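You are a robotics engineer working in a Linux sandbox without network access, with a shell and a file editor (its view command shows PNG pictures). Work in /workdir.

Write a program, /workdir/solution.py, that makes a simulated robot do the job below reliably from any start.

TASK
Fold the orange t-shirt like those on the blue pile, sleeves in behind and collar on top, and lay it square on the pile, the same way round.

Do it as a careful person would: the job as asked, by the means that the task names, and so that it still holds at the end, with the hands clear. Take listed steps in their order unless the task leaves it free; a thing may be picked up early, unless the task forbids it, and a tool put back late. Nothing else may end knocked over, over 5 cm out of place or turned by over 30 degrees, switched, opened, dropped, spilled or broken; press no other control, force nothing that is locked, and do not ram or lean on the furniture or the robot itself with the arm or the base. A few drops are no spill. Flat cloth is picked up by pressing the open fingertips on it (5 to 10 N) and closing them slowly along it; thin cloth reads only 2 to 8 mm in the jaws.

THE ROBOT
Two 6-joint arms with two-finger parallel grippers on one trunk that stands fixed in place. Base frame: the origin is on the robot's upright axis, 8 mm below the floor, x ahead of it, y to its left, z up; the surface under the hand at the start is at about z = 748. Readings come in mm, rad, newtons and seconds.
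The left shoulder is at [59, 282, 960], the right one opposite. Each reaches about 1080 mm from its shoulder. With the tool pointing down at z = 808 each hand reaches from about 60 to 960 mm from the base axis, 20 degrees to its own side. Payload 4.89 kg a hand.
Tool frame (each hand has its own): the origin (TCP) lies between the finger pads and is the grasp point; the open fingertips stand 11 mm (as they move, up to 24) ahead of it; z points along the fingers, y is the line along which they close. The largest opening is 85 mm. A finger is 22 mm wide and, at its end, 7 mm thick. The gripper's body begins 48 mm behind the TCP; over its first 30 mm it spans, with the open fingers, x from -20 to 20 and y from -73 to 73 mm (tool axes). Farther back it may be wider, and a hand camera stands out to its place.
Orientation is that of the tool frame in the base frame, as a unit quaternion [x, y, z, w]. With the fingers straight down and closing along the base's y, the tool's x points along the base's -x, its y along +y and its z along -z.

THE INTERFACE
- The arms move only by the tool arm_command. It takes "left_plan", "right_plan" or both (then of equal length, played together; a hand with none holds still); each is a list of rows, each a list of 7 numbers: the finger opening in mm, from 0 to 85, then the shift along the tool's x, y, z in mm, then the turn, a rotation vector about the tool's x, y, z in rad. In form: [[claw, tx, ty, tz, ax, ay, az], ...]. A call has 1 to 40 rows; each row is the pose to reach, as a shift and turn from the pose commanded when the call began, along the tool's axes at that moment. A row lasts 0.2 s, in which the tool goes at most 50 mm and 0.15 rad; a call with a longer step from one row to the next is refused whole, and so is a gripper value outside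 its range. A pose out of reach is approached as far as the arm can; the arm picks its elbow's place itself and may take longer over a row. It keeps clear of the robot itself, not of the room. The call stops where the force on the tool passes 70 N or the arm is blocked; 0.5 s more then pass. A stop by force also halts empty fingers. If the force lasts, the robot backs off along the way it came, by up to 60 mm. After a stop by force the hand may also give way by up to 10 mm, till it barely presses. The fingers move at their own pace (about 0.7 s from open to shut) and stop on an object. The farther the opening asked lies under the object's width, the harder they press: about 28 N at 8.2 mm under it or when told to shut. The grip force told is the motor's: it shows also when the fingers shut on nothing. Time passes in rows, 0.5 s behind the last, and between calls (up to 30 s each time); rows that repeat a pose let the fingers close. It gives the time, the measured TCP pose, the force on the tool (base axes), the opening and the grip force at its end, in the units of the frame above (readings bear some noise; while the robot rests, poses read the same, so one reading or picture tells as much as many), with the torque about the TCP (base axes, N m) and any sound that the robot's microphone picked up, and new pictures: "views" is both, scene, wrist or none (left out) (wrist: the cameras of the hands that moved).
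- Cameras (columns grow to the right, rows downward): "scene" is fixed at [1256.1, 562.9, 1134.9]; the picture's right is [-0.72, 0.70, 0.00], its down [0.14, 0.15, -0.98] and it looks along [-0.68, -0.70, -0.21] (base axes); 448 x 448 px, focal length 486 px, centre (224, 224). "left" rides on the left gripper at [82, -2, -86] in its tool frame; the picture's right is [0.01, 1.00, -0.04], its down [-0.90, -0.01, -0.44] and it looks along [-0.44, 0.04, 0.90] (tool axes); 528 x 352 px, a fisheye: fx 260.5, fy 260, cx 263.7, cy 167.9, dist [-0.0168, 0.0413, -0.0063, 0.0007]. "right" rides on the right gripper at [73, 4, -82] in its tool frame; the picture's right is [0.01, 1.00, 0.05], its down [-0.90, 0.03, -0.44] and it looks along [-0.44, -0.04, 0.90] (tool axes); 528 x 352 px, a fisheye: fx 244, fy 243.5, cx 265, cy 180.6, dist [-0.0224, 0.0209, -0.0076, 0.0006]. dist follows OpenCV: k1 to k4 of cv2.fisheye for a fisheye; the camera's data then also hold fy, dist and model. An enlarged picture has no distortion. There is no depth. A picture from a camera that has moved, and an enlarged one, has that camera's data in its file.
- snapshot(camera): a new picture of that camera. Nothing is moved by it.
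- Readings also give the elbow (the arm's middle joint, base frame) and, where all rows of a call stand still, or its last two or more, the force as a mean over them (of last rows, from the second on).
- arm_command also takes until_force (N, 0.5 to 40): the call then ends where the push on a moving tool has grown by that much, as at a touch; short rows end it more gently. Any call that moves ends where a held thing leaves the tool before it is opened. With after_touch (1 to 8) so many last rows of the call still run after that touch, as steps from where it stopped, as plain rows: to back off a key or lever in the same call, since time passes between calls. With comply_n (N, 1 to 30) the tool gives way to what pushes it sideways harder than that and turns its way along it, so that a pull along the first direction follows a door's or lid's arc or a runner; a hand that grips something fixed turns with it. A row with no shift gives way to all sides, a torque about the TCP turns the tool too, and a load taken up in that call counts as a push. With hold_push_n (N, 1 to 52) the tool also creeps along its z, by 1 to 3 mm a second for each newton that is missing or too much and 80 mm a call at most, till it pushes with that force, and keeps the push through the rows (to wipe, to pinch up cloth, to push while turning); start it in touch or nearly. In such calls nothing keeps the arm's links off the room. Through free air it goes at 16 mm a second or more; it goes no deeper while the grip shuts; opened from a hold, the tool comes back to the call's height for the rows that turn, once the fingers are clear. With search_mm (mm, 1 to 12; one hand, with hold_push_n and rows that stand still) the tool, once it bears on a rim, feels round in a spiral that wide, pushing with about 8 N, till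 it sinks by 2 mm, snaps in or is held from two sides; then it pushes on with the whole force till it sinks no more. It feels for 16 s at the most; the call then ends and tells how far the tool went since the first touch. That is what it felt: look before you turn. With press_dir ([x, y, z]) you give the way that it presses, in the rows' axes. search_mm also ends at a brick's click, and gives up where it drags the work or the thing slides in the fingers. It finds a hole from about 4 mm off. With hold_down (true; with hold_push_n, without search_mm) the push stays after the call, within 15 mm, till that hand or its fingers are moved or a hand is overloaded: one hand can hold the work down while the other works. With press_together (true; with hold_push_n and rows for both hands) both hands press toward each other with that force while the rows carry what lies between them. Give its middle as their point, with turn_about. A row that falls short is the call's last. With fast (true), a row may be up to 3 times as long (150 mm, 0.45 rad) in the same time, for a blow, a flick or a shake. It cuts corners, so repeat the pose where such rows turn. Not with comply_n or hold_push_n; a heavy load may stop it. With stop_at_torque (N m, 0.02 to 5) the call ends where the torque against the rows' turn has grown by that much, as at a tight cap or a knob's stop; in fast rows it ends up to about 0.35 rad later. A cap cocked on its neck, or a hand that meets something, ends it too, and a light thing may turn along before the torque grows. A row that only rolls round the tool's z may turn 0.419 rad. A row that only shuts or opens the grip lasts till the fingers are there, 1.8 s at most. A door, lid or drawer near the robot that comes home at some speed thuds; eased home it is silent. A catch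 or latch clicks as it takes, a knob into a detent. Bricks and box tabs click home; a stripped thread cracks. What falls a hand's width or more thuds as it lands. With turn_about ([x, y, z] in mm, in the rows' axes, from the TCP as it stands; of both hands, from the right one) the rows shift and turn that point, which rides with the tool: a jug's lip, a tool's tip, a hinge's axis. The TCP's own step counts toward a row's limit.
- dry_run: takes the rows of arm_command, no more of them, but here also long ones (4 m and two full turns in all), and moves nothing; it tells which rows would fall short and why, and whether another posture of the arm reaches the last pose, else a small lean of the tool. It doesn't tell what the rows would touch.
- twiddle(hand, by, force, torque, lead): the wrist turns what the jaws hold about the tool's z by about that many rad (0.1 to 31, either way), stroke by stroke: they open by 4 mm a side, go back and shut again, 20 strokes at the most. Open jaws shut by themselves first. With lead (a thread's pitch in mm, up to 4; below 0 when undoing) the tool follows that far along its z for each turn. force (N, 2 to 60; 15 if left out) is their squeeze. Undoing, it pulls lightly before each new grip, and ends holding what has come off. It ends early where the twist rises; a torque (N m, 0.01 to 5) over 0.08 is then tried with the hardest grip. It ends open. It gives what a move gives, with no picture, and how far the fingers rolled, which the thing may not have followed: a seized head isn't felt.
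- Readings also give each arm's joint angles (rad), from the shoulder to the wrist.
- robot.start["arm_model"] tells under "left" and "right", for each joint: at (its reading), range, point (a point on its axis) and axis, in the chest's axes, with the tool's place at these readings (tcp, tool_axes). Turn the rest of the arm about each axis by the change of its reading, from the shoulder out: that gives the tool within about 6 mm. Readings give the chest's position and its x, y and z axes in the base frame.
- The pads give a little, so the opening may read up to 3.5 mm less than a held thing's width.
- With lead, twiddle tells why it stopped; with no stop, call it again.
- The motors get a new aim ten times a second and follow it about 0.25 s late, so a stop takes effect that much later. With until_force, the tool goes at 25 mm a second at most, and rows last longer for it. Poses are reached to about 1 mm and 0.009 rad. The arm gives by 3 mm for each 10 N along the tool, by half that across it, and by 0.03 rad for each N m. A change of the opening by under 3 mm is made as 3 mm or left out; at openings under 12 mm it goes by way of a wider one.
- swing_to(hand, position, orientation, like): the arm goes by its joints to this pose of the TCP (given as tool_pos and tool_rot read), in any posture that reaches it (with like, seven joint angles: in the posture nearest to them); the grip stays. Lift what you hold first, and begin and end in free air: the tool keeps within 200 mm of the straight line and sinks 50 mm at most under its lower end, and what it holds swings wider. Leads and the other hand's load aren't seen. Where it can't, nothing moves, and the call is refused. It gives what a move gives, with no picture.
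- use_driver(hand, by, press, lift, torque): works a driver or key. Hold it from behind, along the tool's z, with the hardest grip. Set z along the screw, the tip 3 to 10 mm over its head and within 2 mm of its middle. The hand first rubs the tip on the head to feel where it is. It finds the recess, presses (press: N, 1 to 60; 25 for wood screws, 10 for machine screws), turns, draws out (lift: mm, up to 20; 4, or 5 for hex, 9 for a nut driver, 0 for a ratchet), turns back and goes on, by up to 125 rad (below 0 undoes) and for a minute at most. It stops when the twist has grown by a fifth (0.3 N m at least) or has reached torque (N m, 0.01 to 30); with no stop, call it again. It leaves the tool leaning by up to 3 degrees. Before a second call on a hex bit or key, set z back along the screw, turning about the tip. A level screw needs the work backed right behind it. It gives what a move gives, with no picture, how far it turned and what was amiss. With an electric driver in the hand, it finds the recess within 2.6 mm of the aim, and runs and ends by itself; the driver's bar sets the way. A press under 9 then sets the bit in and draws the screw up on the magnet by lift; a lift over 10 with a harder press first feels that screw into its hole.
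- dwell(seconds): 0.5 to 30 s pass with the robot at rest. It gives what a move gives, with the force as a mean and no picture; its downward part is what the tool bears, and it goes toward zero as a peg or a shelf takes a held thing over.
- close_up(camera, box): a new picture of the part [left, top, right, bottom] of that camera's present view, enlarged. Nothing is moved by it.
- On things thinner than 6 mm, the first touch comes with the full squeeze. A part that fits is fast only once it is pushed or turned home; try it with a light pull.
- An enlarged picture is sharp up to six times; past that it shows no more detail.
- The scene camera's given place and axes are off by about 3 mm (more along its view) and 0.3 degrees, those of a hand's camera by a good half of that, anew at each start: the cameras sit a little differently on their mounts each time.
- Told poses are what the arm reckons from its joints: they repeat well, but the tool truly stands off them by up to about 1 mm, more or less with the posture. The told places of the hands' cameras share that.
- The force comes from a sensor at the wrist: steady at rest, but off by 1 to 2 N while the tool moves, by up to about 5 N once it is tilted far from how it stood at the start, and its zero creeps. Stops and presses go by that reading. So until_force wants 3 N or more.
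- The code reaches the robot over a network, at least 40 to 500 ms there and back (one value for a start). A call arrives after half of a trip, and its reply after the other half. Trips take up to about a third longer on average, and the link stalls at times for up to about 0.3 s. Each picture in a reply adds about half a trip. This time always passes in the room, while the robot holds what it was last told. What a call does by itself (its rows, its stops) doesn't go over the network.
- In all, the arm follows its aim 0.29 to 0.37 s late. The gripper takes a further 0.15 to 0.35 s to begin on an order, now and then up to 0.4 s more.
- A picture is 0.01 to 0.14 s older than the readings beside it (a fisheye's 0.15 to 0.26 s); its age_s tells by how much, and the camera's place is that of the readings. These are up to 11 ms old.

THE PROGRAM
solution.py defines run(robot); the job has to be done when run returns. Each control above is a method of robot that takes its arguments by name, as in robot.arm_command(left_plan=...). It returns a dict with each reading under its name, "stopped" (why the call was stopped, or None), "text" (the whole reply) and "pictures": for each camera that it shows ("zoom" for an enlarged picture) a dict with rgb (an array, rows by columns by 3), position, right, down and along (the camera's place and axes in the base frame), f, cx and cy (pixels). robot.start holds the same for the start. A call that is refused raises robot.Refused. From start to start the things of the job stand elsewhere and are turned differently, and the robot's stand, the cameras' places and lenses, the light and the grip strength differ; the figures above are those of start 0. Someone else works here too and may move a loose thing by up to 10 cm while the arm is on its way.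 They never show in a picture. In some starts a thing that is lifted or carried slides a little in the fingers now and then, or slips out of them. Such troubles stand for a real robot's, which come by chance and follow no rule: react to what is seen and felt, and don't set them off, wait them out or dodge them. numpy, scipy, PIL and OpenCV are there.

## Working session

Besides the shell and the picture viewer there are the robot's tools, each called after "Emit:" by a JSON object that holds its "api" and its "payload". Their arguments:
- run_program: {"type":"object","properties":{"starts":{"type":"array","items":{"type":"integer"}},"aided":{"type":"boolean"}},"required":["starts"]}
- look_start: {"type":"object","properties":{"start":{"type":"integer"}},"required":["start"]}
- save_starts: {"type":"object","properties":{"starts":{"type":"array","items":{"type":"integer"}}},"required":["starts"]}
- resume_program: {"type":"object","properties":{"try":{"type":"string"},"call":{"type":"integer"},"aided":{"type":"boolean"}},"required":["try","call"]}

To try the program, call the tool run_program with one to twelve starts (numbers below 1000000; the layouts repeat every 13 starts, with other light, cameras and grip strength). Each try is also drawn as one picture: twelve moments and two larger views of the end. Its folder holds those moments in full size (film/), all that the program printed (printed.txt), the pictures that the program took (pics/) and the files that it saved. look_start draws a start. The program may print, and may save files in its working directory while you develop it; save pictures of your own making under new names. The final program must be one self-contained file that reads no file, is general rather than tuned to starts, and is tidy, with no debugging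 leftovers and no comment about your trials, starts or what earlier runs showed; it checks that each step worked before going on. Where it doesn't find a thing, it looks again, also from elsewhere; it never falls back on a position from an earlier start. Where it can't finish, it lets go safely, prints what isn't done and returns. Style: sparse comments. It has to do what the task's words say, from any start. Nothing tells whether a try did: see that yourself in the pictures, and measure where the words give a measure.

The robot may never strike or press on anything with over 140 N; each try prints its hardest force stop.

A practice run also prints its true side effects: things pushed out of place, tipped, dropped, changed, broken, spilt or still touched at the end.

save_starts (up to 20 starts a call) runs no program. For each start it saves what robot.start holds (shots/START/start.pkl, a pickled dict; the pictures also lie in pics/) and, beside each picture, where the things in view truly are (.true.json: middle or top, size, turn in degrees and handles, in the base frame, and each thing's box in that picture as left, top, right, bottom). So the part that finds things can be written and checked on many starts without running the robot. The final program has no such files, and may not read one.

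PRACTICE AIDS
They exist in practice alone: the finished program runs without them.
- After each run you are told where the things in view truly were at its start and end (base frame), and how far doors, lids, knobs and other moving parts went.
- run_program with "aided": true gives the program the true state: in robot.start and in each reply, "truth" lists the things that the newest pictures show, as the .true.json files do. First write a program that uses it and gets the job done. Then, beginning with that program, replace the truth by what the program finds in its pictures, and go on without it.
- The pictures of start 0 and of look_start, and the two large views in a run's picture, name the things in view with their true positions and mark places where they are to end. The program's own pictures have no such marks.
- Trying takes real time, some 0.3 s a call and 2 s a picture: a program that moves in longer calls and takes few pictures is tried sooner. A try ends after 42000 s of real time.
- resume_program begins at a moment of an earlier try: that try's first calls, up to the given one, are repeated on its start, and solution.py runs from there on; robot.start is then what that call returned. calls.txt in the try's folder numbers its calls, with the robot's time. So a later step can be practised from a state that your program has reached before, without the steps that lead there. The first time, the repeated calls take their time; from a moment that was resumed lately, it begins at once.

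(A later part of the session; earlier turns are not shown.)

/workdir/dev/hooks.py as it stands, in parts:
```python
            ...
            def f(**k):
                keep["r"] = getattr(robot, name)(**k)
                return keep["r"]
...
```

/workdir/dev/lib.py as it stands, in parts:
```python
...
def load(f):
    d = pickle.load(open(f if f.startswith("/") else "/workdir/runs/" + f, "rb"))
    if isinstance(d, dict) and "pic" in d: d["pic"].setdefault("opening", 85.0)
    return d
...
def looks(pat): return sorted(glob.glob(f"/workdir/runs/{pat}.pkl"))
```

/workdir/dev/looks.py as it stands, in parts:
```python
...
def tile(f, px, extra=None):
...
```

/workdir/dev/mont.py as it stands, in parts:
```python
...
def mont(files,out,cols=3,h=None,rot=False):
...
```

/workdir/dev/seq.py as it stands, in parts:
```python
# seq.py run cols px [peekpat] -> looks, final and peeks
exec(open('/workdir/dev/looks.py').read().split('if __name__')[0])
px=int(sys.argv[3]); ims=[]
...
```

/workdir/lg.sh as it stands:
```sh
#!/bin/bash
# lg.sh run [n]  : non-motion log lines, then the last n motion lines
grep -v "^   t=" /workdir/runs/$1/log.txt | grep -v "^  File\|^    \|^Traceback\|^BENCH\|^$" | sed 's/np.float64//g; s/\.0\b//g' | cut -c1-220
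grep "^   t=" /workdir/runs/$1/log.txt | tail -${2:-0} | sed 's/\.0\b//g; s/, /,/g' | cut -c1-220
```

```bash
cd /workdir; for s in 118 125; do echo == $s; ./lg.sh 036_start$s | sed 's/ lane.*//' ; done; grep -l SHORT runs/036*/log.txt; python3 dev/stacks.py '036*' | sed 's/\.0\b//g; s/\. /  /g; s/\.\]/]/g; s/, /,/g; s/  */ /g'
```

```text
== 118
LOOK 12 area 37282 open 0.24 top 73
MARK m=0.18 h=0.00 s=0.50 n=0.17 t=-196
LOOK 16 area 38655 open 0.25 top 53
MARK m=0.18 h=0.00 s=0.50 n=0.10 t=-254
MARK hold 0
LOOK 20 area 122961 open 0.8 top 26
MARK m=0.38 h=0.80 s=0.95 n=0.09 t=-33
MARK hold 1
LOOK 24 area 127789 open 0.85 top 24
MARK m=0.60 h=0.91 s=0.88 n=0.07 t=-4
MARK hold -1
LOOK 28 area 106421 open 0.74 top 25
MARK m=0.35 h=0.08 s=0.59 n=0.02 t=-39
MARK hold 0
LOOK 32 area 114188 open 0.78 top 24
MARK m=0.34 h=0.43 s=0.49 n=0.06 t=-30
MARK hold 0
LOOK 36 area 119739 open 0.79 top 25
MARK m=0.58 h=0.89 s=0.44 n=0.05 t=-41
MARK hold 1
LOOK 40 area 119889 open 0.79 top 26
MARK m=0.41 h=0.92 s=0.53 n=0.12 t=-31
MARK hold 1
LOOK 44 area 125964 open 0.83 top 25
MARK m=0.51 h=0.74 s=0.97 n=0.11 t=-11
MARK hold -1
LOOK 48 area 95593 open 0.68 top 20
MARK m=0.35 h=0.00 s=0.97 n=0.11 t=-51
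MARK hold 0
LOOK 52 area 106800 open 0.75 top 20
MARK m=0.39 h=0.00 s=0.97 n=0.11 t=-27
MARK hold 0
LOOK 56 area 117046 open 0.81 top 20
MARK m=0.43 h=0.00 s=0.96 n=0.12 t=-17
MARK hold 0
LOOK 60 area 127607 open 0.86 top 20
MARK m=0.43 h=0.21 s=0.96 n=0.11 t=-17
MARK hold 0
LOOK 64 area 132293 open 0.88 top 20
MARK m=0.55 h=0.39 s=0.97 n=0.12 t=-11
MARK hold 0
LOOK 68 area 126156 open 0.83 top 25
MARK m=0.58 h=0.80 s=0.92 n=0.13 t=-40
MARK hold 1
LOOK 72 area 127059 open 0.83 top 25
MARK m=0.46 h=0.91 s=0.95 n=0.14 t=-29
MARK hold 1
== 125
LOOK 12 area 36602 open 0.24 top 72
MARK m=0.18 h=0.00 s=0.50 n=0.21 t=-155
LOOK 16 area 38832 open 0.25 top 60
MARK m=0.19 h=0.00 s=0.50 n=0.14 t=-256
MARK hold 0
LOOK 20 area 132337 open 0.86 top 22
MARK m=0.68 h=0.92 s=1.00 n=0.15 t=-22
MARK hold 1
LOOK 24 area 147440 open 0.96 top 21
MARK m=0.95 h=1.00 s=0.99 n=0.07 t=14
MARK side
LOOK 28 area 111555 open 0.72 top 32
MARK [-1,-3,-5,-5,-4][(97.5)]
MARK bring
LOOK 32 area 111497 open 0.73 top 30
MARK [4,3,2,-1,-2][(101.5)]
MARK side
LOOK 36 area 110471 open 0.73 top 30
MARK [66,64,60,59,58][(107.5),(229.5)]
MARK [-3,-5,-7,-10,-12][(101.5)]
MARK side
LOOK 40 area 80920 open 0.53 top 31
MARK [11,10,8,5,4][(99.5),(92.5)]
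MARK half
   SETBACK stopped in row 1 (left hand): the held thing left the tool; the commanded pose is now the measured one []
LOOK 44 area 78126 open 0.52 top 31
MARK [437. 194.] -0.00 0.92
LOOK 48 area 79995 open 0.52 top 31
MARK m=0.30 h=0.49 s=0.49 n=0.39 t=-104
MARK hold 0
   SETBACK stopped in row 4 (right hand): the held thing left the tool; the commanded pose is now the measured one []
LOOK 52 area 51227 open 0.34 top 69
MARK m=0.24 h=0.00 s=0.50 n=0.09 t=-272
MARK hold 0
LOOK 56 area 96996 open 0.62 top 31
MARK m=0.41 h=0.13 s=1.00 n=0.10 t=-158
MARK hold -1
LOOK 60 area 143729 open 0.92 top 31
MARK m=0.84 h=1.00 s=0.96 n=0.15 t=11
MARK hold 1
LOOK 64 area 135100 open 0.89 top 27
MARK m=0.85 h=1.00 s=1.00 n=0.09 t=14
MARK side
LOOK 68 area 108244 open 0.71 top 59
MARK [-1,-8,-9,-14,-17][(103.5)]
MARK bring
LOOK 72 area 108779 open 0.72 top 42
MARK [5,1,-1,-10,-11][(105.5)]
MARK side
start117 right pk [225 180] -1deg off [-45 309] grip [-11 -75] cm [-6 1] ln [0,0.28] [0,0] [0,0] o 8.1 far/left [ 5 15] near/right [6 1] size [220 200] turn 5 top 34
start119 right pk [225 177] -11deg off [ 3 410] grip [-10 -73] cm [-5 0] ln [0.34,0.23] [0.3,-0.01] [0.3,-0.01] o 3.6 far/left [-7 18] near/right [-9 2] size [204 206] turn -1 top 49
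start121 right pk [227 189] -2deg off [-17 283] grip [ -9 -78] cm [-5 -2] ln [0.01,0.28] [0,0] [0,0] o 5.5 far/left [5 9] near/right [-1 7] size [217 198] turn 3 top 36
start122 right pk [228 176] -4deg off [ 31 387] grip [ -9 -72] cm [-5 -1] ln [0.01,0.28] [0,0] [0,0] o 6.8 far/left [ 9 -3] near/right [-8 7] size [220 186] turn -2 top 35
start123 right pk [222 188] -0deg off [ 43 415] grip [ -5 -73] cm [-2 1] ln [-0.01,0.28] [-0,-0.09] [-0.01,-0.25] o 6 far/left [11 6] near/right [ 0 14] size [227 203] turn -2 top 42
start124 right pk [233 187] 2deg off [ 51 547] grip [-10 -78] cm [-7 -1] ln [-0.02,0.28] [0,0] [0,0] o 6 far/left [2 2] near/right [ 5 13] size [225 197] turn -1 top 37
start126 left pk [226 179] -4deg off [ -9 279] grip [-10 -70] cm [-6 -1] ln [0.16,0.27] [0.15,-0.1] [0.14,-0.25] o 4.1 far/left [-16 7] near/right [4 6] size [212 198] turn 3 top 39
start127 right pk [227 173] -0deg off [ -9 294] grip [-13 -70] cm [-9 -1] ln [-0,0.28] [0,0] [0,0] o 4.3 far/left [2 7] near/right [-4 1] size [219 191] turn 0 top 35
start128 right pk [229 187] -3deg off [ 36 389] grip [-10 -78] cm [-6 -2] ln [0.01,0.28] [0,0] [0,0] o 6.5 far/left [-5 7] near/right [8 9] size [214 204] turn 5 top 38
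start129 right pk [222 200] -4deg off [-10 501] grip [-10 -83] cm [-5 -1] ln [0.02,0.28] [0,0] [0,0] o 7.1 far/left [-3 19] near/right [ 6 12] size [218 213] turn 4 top 38
```

View /workdir/pics/m.png

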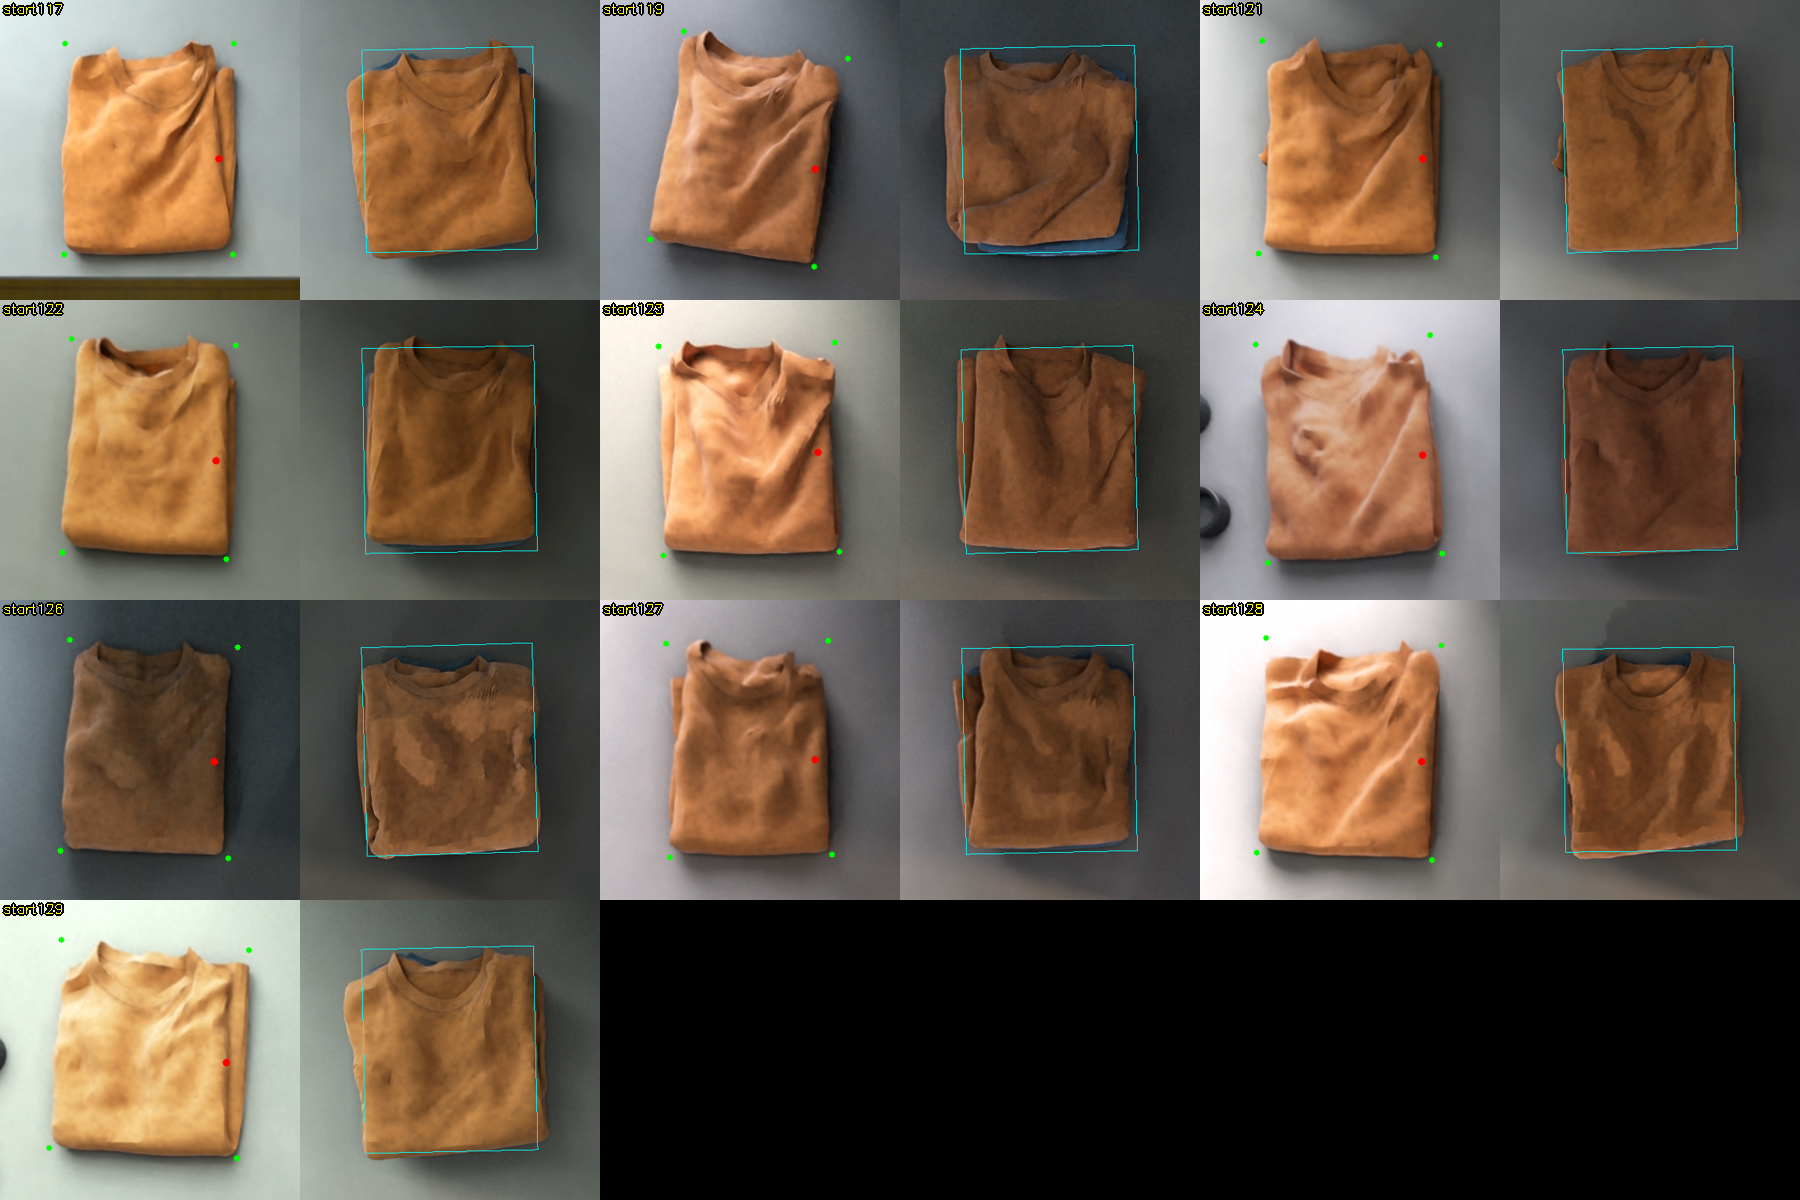

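```bash
cd /workdir; python3 dev/looks.py 5 340 '036_start118' 1 16 && echo ok
```

```text
ok
```

View /workdir/pics/m.png

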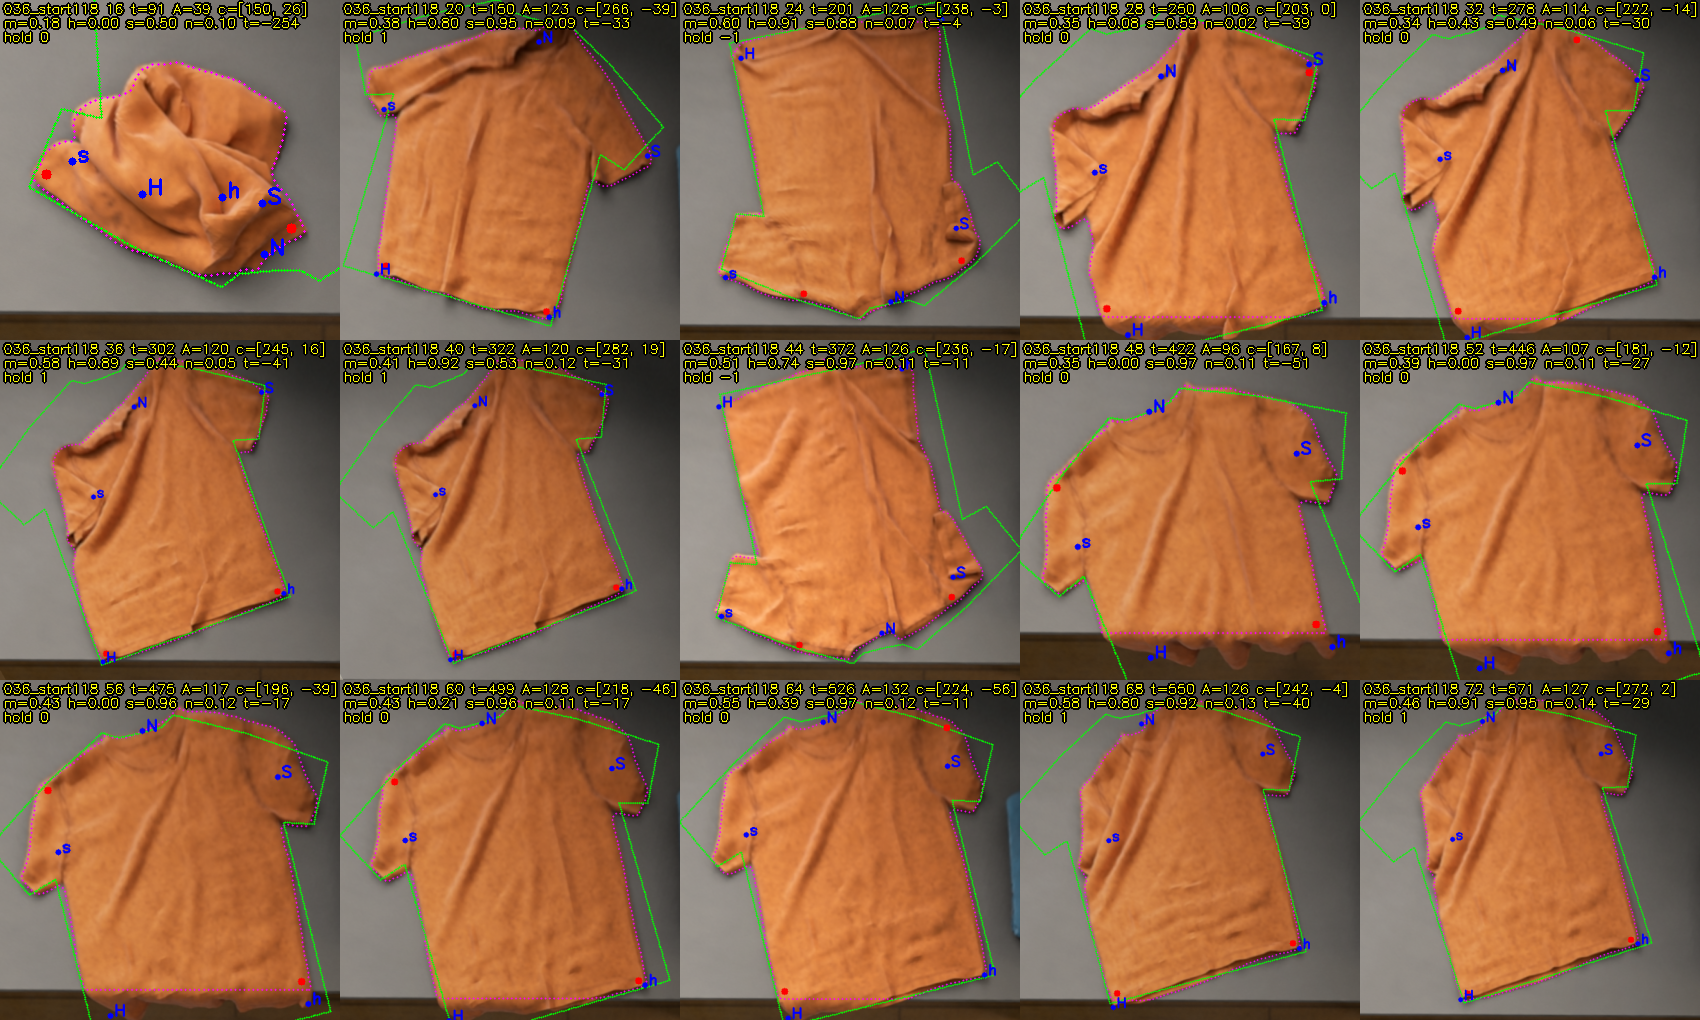

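```bash
cd /workdir; cat > sp.sh <<'E'
#!/bin/bash
# sp.sh run t0 t1 : motion lines in a time span
grep "^   t=" /workdir/runs/$1/log.txt | awk -F'[= ]+' "\$3>$2 && \$3<$3" | sed -E 's/real=[0-9]* //; s/ e=[0-9.]*//g; s/, /,/g; s/([0-9]{2,})\.[0-9]\b/\1/g; s/\.0\b//g; s/\b0\././g; s/^ *//'
E
chmod +x sp.sh; ./sp.sh 036_start118 100 146; echo; ./sp.sh 036_start118 160 197; echo; ./sp.sh 036_start118 382 418
```

```text
t=103 n=27 l: [145,148,.5] y=.02 ln=[.36,-.11] F=[.6,-.5,1] o=25 r: [91,-96,.5] y=2.67 ln=[.05,.11] F=[-.5,-.5,3.6] o=26 
t=109 n=1 l: [145,148,.5] y=.02 ln=[.36,-.11] F=[.3,-.7,3.1] o=2.3 r: [91,-96,.5] y=2.67 ln=[.05,.11] F=[.8,.4,5.4] o=3.9 
t=113 n=16 l: [40,130,480] y=.24 ln=[.48,.15] F=[-.4,.6,-.4] o=2.3 r: [40,-90,480] y=2.89 ln=[0,0] F=[-.4,-.2,-.2] o=3.9 
t=118 n=40 l: [39,173,481] y=.24 ln=[.48,.15] F=[-2.5,-1.7,1.2] o=2.3 r: [40,-132,479] y=2.89 ln=[-0,-0] F=[1.1,1.4,.3] o=3.9 
t=119 n=1 l: [30,166,480] y=.24 ln=[.47,.17] F=[-1.5,-.4,.2] o=2.3 r: [30,-126,480] y=2.89 ln=[0,0] F=[.2,.5,-.3] o=3.9 
t=126 n=30 l: [170,153,12] y=.24 ln=[.48,.14] F=[-.6,0,1.5] o=2.3 r: [286,-113,12] y=2.89 ln=[0,0] F=[-.1,2.1,1.2] o=3.9 
t=127 n=1 l: [170,153,12] y=.24 ln=[.48,.14] F=[-.5,.8,1.3] o=2.3 r: [286,-113,12] y=2.89 ln=[0,0] F=[.3,1.1,.4] o=26 
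t=129 n=4 l: [170,153,12] y=.24 ln=[.48,.14] F=[-.6,1.1,1.2] o=2.3 r: [302,-113,102] y=2.89 ln=[-0,0] F=[-.1,.8,-.4] o=26 
t=134 n=18 l: [170,153,12] y=.24 ln=[.48,.14] F=[-.7,.5,1] o=2.3 r: [183,20,30] y=.78 ln=[0,0] F=[-.1,.4,0] o=49 
t=137 n=11 l: [171,154,11] y=.24 ln=[.49,.14] F=[-.7,.7,1.7] o=2.3 r: [183,20,1.3] y=.78 ln=[0,-.01] F=[-.4,.1,2] o=49 
t=138 n=1 l: [171,154,11] y=.24 ln=[.48,.14] F=[-.7,.8,1.4] o=2.3 r: [183,20,-.7] y=.78 ln=[0,-.01] F=[-.7,1.5,4.2] o=49 
t=140 n=1 l: [171,154,11] y=.24 ln=[.48,.14] F=[-.1,.8,1.1] o=26 r: [183,20,-.7] y=.78 ln=[0,-.01] F=[-.7,1.5,3.9] o=49 
t=141 n=4 l: [187,154,101] y=.24 ln=[.58,.17] F=[-.4,.4,.6] o=26 r: [183,20,-.7] y=.78 ln=[0,0] F=[-1,1.2,4.5] o=49 
t=145 n=15 l: [187,154,101] y=.24 ln=[.58,.17] F=[-.5,.6,.6] o=26 r: [405,19,99] y=.78 ln=[.22,.16] F=[-.6,-.1,-.5] o=49 

t=161 n=23 l: [125,141,.5] y=-1.85 ln=[.22,.31] F=[-2.1,1,5.5] o=25 r: [58,-93,.5] y=1.29 ln=[.12,-.03] F=[-.1,0,2] o=26 
t=163 n=1 l: [125,141,.5] y=-1.85 ln=[.22,.31] F=[-1.7,1.8,4] o=2.1 r: [58,-93,.5] y=1.29 ln=[.12,-.03] F=[.1,-.2,3.3] o=3.1 
t=168 n=17 l: [40,127,480] y=-1.58 ln=[.42,.34] F=[-1,1,.3] o=1.6 r: [40,-87,480] y=1.56 ln=[0,0] F=[.1,.1,0] o=2.9 
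t=171 n=14 l: [40,169,480] y=-1.58 ln=[.42,.34] F=[-1.6,.8,-.1] o=1.6 r: [40,-129,480] y=1.56 ln=[0,0] F=[.2,.5,.3] o=2.9 
t=173 n=1 l: [30,169,480] y=-1.58 ln=[.4,.36] F=[-1.6,1.1,.5] o=1.6 r: [30,-129,480] y=1.56 ln=[0,0] F=[-.2,-.5,-.5] o=2.9 
t=180 n=30 l: [170,156,12] y=-1.58 ln=[.48,.14] F=[-.5,.6,1] o=1.6 r: [289,-116,12] y=1.56 ln=[0,0] F=[-.9,1.1,.4] o=2.9 
t=181 n=1 l: [170,156,12] y=-1.58 ln=[.48,.14] F=[-.5,.4,.8] o=1.6 r: [289,-116,12] y=1.56 ln=[0,0] F=[-.4,.7,.5] o=26 
t=183 n=4 l: [170,156,12] y=-1.58 ln=[.48,.14] F=[-.6,.9,.8] o=1.6 r: [305,-117,102] y=1.56 ln=[0,-0] F=[0,.5,.2] o=26 
t=185 n=8 l: [170,156,12] y=-1.58 ln=[.48,.14] F=[-.1,.9,1] o=1.6 r: [184,20,30] y=.78 ln=[0,0] F=[-.2,.6,.2] o=49 
t=188 n=11 l: [169,155,12] y=-1.58 ln=[.48,.14] F=[.2,.7,.7] o=1.6 r: [184,19,-.5] y=.78 ln=[-0,0] F=[-.9,-.3,2.1] o=49 
t=190 n=1 l: [169,155,12] y=-1.58 ln=[.48,.14] F=[0,.5,.7] o=1.6 r: [184,20,-2.5] y=.78 ln=[-0,0] F=[-1.8,-.4,5.2] o=49 
t=191 n=1 l: [169,155,12] y=-1.58 ln=[.48,.14] F=[-.3,.8,.6] o=25 r: [184,20,-2.5] y=.78 ln=[-0,0] F=[-1.5,-.4,5.4] o=49 
t=193 n=4 l: [185,155,102] y=-1.58 ln=[.57,.17] F=[-.2,.7,.7] o=25 r: [184,20,-2.5] y=.78 ln=[0,0] F=[-1.3,-.5,4.8] o=50 

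t=383 n=22 l: [33,57,.5] y=1.79 ln=[.12,.03] F=[.7,-.2,4.8] o=26 r: [105,-171,.5] y=1.79 ln=[.12,.03] F=[-1,-.5,2.6] o=26 
t=385 n=1 l: [33,57,.5] y=1.79 ln=[.12,.03] F=[.7,-.4,4.5] o=2.3 r: [105,-171,.5] y=1.79 ln=[.12,.03] F=[-.2,.5,3.2] o=2.3 
t=389 n=16 l: [40,125,480] y=1.48 ln=[.48,.15] F=[-.3,-.2,.2] o=2.3 r: [40,-85,480] y=1.48 ln=[0,0] F=[-1,1.3,-.3] o=2.3 
t=392 n=9 l: [40,150,480] y=1.48 ln=[.48,.15] F=[-.8,-.2,.3] o=2.3 r: [40,-110,480] y=1.48 ln=[0,0] F=[-.1,.7,.4] o=2.3 
t=393 n=1 l: [30,150,480] y=1.48 ln=[.47,.16] F=[-.3,0,.7] o=2.3 r: [30,-110,480] y=1.48 ln=[0,0] F=[-1.4,1.2,.2] o=2.3 
t=400 n=29 l: [175,139,12] y=1.48 ln=[.48,.14] F=[.1,.4,1.5] o=2.3 r: [279,-99,12] y=1.48 ln=[0,0] F=[-.9,1.7,.7] o=2.3 
t=402 n=1 l: [175,139,12] y=1.48 ln=[.48,.14] F=[0,.5,1.2] o=2.3 r: [279,-99,12] y=1.48 ln=[0,0] F=[-.7,.9,.8] o=26 
t=403 n=4 l: [175,139,12] y=1.48 ln=[.48,.14] F=[.1,.4,1.4] o=2.3 r: [294,-99,101] y=1.48 ln=[0,0] F=[-.8,.7,.3] o=26 
t=406 n=8 l: [175,139,12] y=1.48 ln=[.48,.14] F=[-.3,.4,1.3] o=2.3 r: [182,20,30] y=.78 ln=[-.14,.14] F=[-.2,0,.2] o=50 
t=409 n=11 l: [175,139,12] y=1.48 ln=[.48,.13] F=[-.1,.4,1.8] o=2.3 r: [182,20,4.4] y=.78 ln=[-.14,.14] F=[-.6,.4,3.3] o=50 
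t=410 n=1 l: [175,139,12] y=1.48 ln=[.48,.14] F=[-.3,.4,1.3] o=2.3 r: [182,20,2.4] y=.78 ln=[-.14,.14] F=[-.9,.1,4.9] o=50 
t=412 n=1 l: [175,139,12] y=1.48 ln=[.48,.14] F=[-.6,.8,1.2] o=26 r: [182,20,2.4] y=.78 ln=[-.14,.14] F=[-1.3,0,5] o=50 
t=414 n=4 l: [191,139,102] y=1.48 ln=[.58,.16] F=[-.3,.4,.4] o=26 r: [182,20,2.4] y=.78 ln=[-.14,.14] F=[-.3,-.2,4.8] o=50 
```

```bash
cd /workdir; grep -n -B4 -A2 SETBACK runs/036_start125/log.txt | sed -E 's/real=[0-9]* //; s/ e=[0-9.]*//g; s/, /,/g; s/([0-9]{2,})\.[0-9]\b/\1/g; s/\.0\b//g; s/\b0\././g' | cut -c1-190; grep -A9 "LOOK 32" runs/036_start125/log.txt | sed -E 's/real=[0-9]* //; s/ e=[0-9.]*//g; s/, /,/g; s/([0-9]{2,})\.[0-9]\b/\1/g; s/\.0\b//g; s/\b0\././g' | cut -c1-190
```

```text
97-LOOK 40 area 80920 open .53 top 31 lane 60 [[456,242,14],[465,180,12],[139,258,25],[144,196,17],[39,219,1]]
98-MARK [11,10,8,5,4][np.float64(99),np.float64(92)]
99-MARK half
100-   t=333 n=19 l: [66,301,.5] y=-1.58 ln=[.15,-0] F=[.4,.5,3] o=46 r: [59,143,.5] y=1.56 ln=[.15,-0] F=[-.3,-.7,.4] o=45 
101:   SETBACK stopped in row 1 (left hand): the held thing left the tool; the commanded pose is now the measured one []
102-   t=336 n=1 l: [66,300,4.4] y=-1.58 ln=[.15,0] F=[.1,.3,2.3] o=4.1 r: [59,144,4.1] y=1.56 ln=[.15,0] F=[.1,-.4,1.9] o=3.7 
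103-   t=338 n=1 l: [66,300,4.4] y=-1.58 ln=[.15,0] F=[.2,.3,-.1] o=40 r: [59,144,4.1] y=1.56 ln=[.15,0] F=[-.2,-.8,-.1] o=39 
--
110-MARK m=.30 h=.49 s=.49 n=.39 t=-104
111-MARK hold 0
112-   t=362 n=21 l: [448,308,.5] y=-1.17 ln=[.03,-.38] F=[.1,.5,2.5] o=25 r: [36,171,.5] y=-1.33 ln=[.12,.03] F=[-.5,-1.2,5.5] o=26 
113-   t=368 n=1 l: [448,308,.5] y=-1.17 ln=[.03,-.38] F=[.5,.1,2.8] o=1.5 r: [36,171,.5] y=-1.33 ln=[.12,.03] F=[-.1,-.7,6] o=8.5 
114:   SETBACK stopped in row 4 (right hand): the held thing left the tool; the commanded pose is now the measured one []
115-   t=369 n=20 l: [384,303,73] y=-.98 ln=[-.01,-.24] F=[.9,.4,-.7] o=1.5 r: [36,123,73] y=-1.14 ln=[.03,0] F=[-.3,-.4,-.1] o=0 
116-   t=373 n=12 l: [384,303,480] y=-.98 ln=[.46,-.27] F=[.4,.2,-1.7] o=1.5 r: [36,123,249] y=-1.14 ln=[0,0] F=[-.2,-.3,-.2] o=0 
LOOK 32 area 111497 open .73 top 30 lane 60 [[448,247,14],[462,74,8],[126,-12,9],[141,194,27],[37,222,1]]
MARK [4,3,2,-1,-2][np.float64(101)]
MARK side
   t=259 n=31 l: [447,82,.5] y=-.38 ln=[.6,-.12] F=[.3,1.2,1.9] o=25 r: [153,1.1,.5] y=2.76 ln=[.15,.06] F=[-1.2,-.5,5.5] o=25 
   t=265 n=1 l: [447,82,.5] y=-.38 ln=[.6,-.12] F=[.6,.7,2] o=1.9 r: [153,1.1,.5] y=2.76 ln=[.15,.06] F=[-.1,-.9,3.8] o=1.5 
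   t=268 n=10 l: [446,135,44] y=-.38 ln=[.31,-.31] F=[.4,0,-1] o=1.9 r: [151,126,102] y=2.76 ln=[.13,.04] F=[-.1,-.6,-.2] o=0 
   t=271 n=12 l: [447,82,10] y=-.38 ln=[.6,-.12] F=[.5,.9,-.8] o=25 r: [153,1.1,10] y=2.76 ln=[.15,.06] F=[-.1,-.4,.3] o=25 
   t=272 n=1 l: [447,82,10] y=-.38 ln=[.6,-.12] F=[.5,.9,-.9] o=25 r: [153,1.1,10] y=2.76 ln=[.15,.06] F=[-.1,-.2,.2] o=25 
   t=274 n=4 l: [446,69,100] y=-.38 ln=[.56,-.22] F=[.8,.2,-1.5] o=25 r: [153,-11,100] y=2.76 ln=[.14,.02] F=[-.1,-.4,-.8] o=25 
   t=280 n=25 l: [40,149,529] y=.00 ln=[.27,-0] F=[.2,.2,-1] o=84 r: [40,-150,529] y=-.00 ln=[.26,0] F=[0,-.5,-.2] o=85 
```

```bash
cd /workdir; python3 dev/halves.py '036*' | sed 's/\.0\b//g; s/\. /  /g; s/\.\]/]/g; s/, /,/g; s/  */ /g; s/ ln .*//'
```

```text
117 h90 L [68 68 72 76 77] R [105 102 98 86 80] hem [-434 -1] grip [[-39,-90],[-28,53]] rel [[-188,-90],[-200,53]] hem moved [225 16] ['[-21 -6]']
119 h89 L [98 94 91 91 84] R [78 81 77 81 82] hem [-438 1] grip [[-34,-63],[-28,82]] rel [[-228,-52],[-234,93]] hem moved [196 23] ['[-21 14]']
121 h89 L [77 77 79 83 86] R [100 97 92 90 88] hem [-444 -2] grip [[-50,-84],[-28,61]] rel [[-248,-70],[-271,76]] hem moved [161 11] ['[-23 10]']
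122 h91 L [86 85 87 88 86] R [85 85 84 84 86] hem [-436 0] grip [[-29,-69],[-28,71]] rel [[-254,-71],[-255,69]] hem moved [168 4] ['[-16 -1]']
123 h90 L [112 110 107 99 88] R [69 74 77 83 83] hem [-434 4] grip [[-28,-54],[-43,96]] rel [[-280,-49],[-265,101]] hem moved [141 17] ['[-27 14]']
124 h89 L [100 97 97 95 88] R [81 82 83 86 86] hem [-440 2] grip [[-35,-66],[-33,84]] rel [[-250,-65],[-253,85]] hem moved [160 2] ['[-13 5]']
125 h91 L [91 90 95 94 92] R [98 97 96 94 92] hem [-436 0] grip [[-37,-83],[-30,75]] rel [[-36,-82],[-29,75]] hem moved [16 -5] []
126 h90 L [98 92 89 86 79] R [74 75 80 81 77] hem [-444 1] grip [[-28,-58],[-28,83]] rel [[-209,-47],[-210,94]] hem moved [219 18] ['[-21 16]']
127 h90 L [96 89 85 82 78] R [62 69 76 75 75] hem [-440 2] grip [[-28,-47],[-34,81]] rel [[-182,-35],[-176,92]] hem moved [238 21] ['[-13 17]']
128 h89 L [83 79 83 82 79] R [98 96 96 87 82] hem [-432 0] grip [[-42,-82],[-28,68]] rel [[-245,-62],[-260,88]] hem moved [162 16] ['[-23 16]']
129 h90 L [85 84 86 86 87] R [103 101 100 93 93] hem [-426 0] grip [[-40,-87],[-28,70]] rel [[-235,-93],[-247,64]] hem moved [157 -1] ['[-16 -10]']
```

View /workdir/pics/m.png

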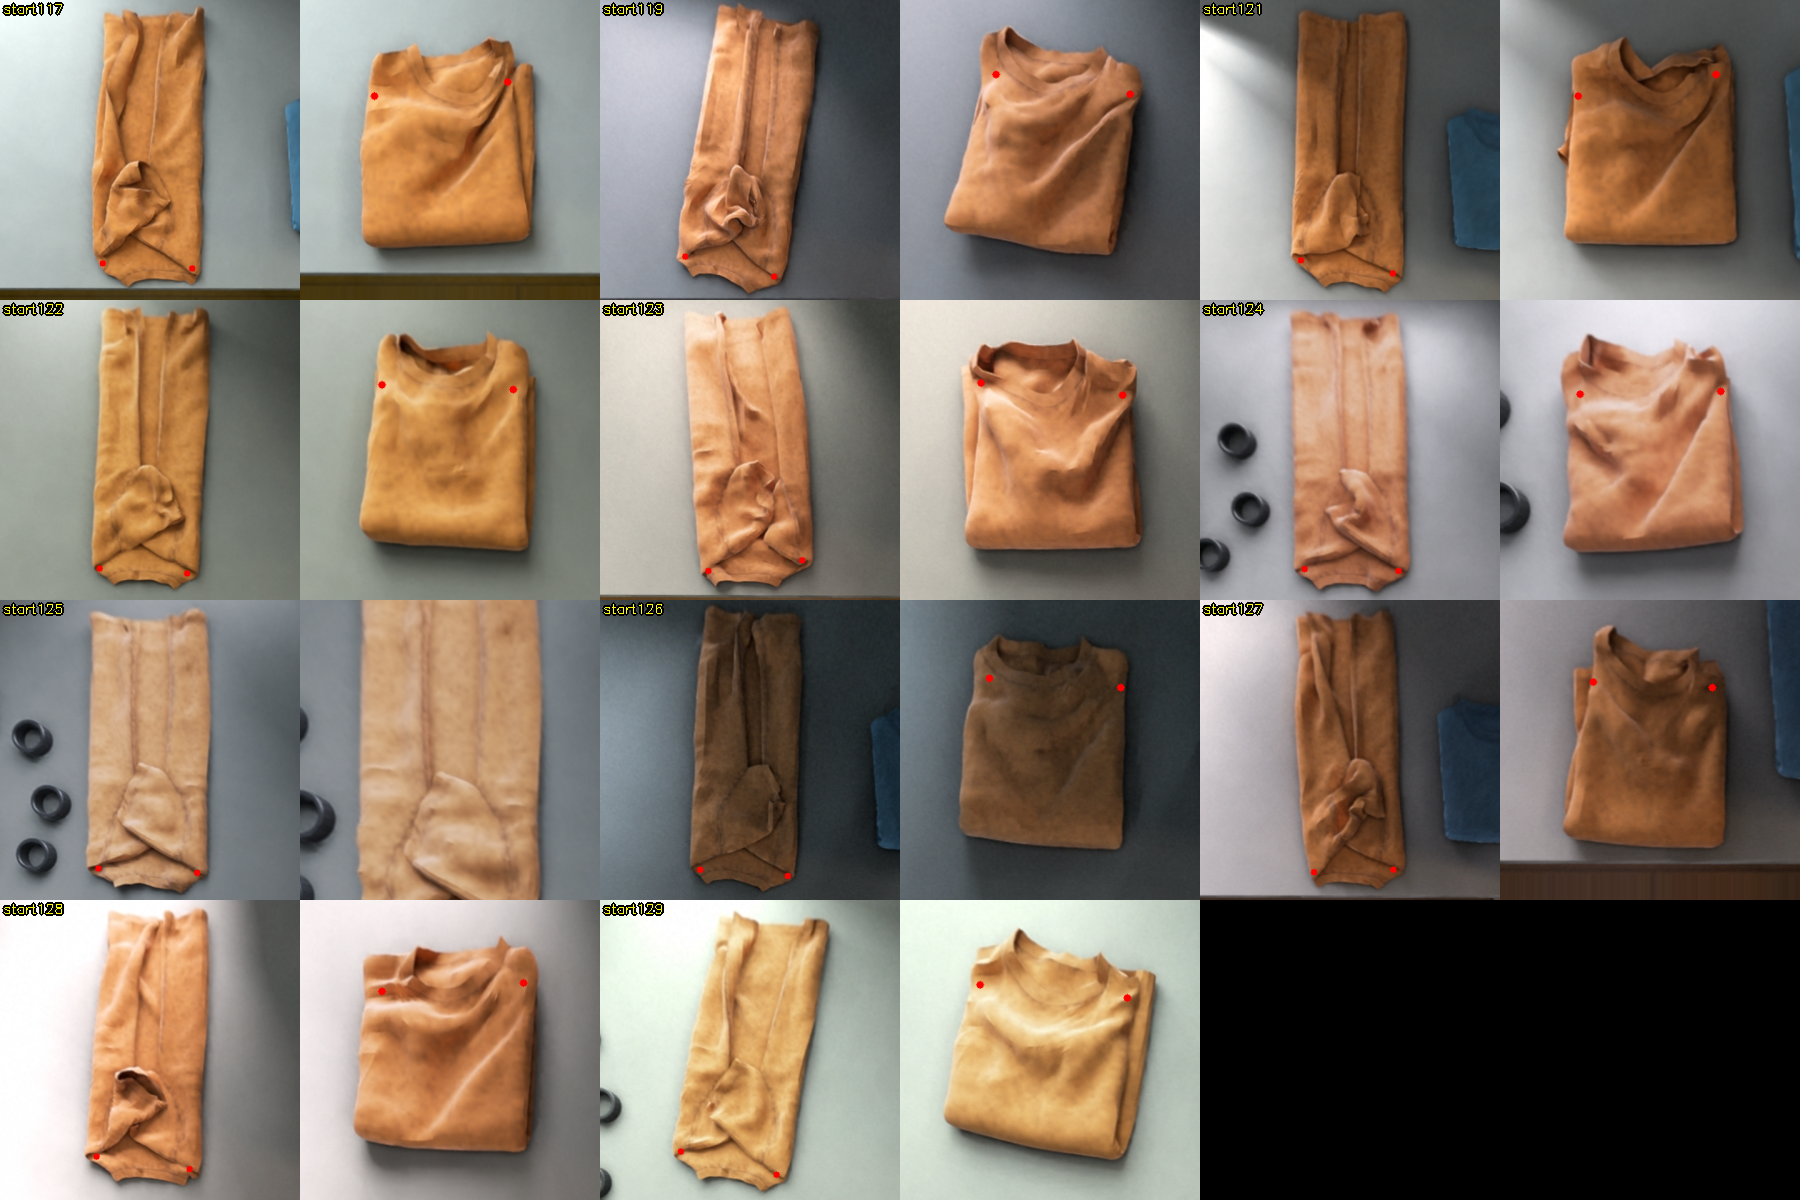

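```bash
cd /workdir; cat > dev/sides.py <<'E'
import sys; pats=sys.argv[1]; sys.argv=['x']; __name__='x'
exec(open('/workdir/dev/looks.py').read())
fs=[]
for pat in pats.split(','):
  for d in sorted(glob.glob('/workdir/runs/'+pat)):
    m=[(f,load(f)[1]) for f in sorted(glob.glob(d+'/mark*.pkl'))]
    fs+=[f.replace('mark','look') for f,t in m if 'side' in t or 'half' in t][-3:]
mont([tile(f,300) for f in fs],'/workdir/pics/m.png',6)
E
python3 dev/sides.py '036_start117,036_start123,036_start127,036_start121,036_start119,036_start129' && echo ok
```

```text
ok
```

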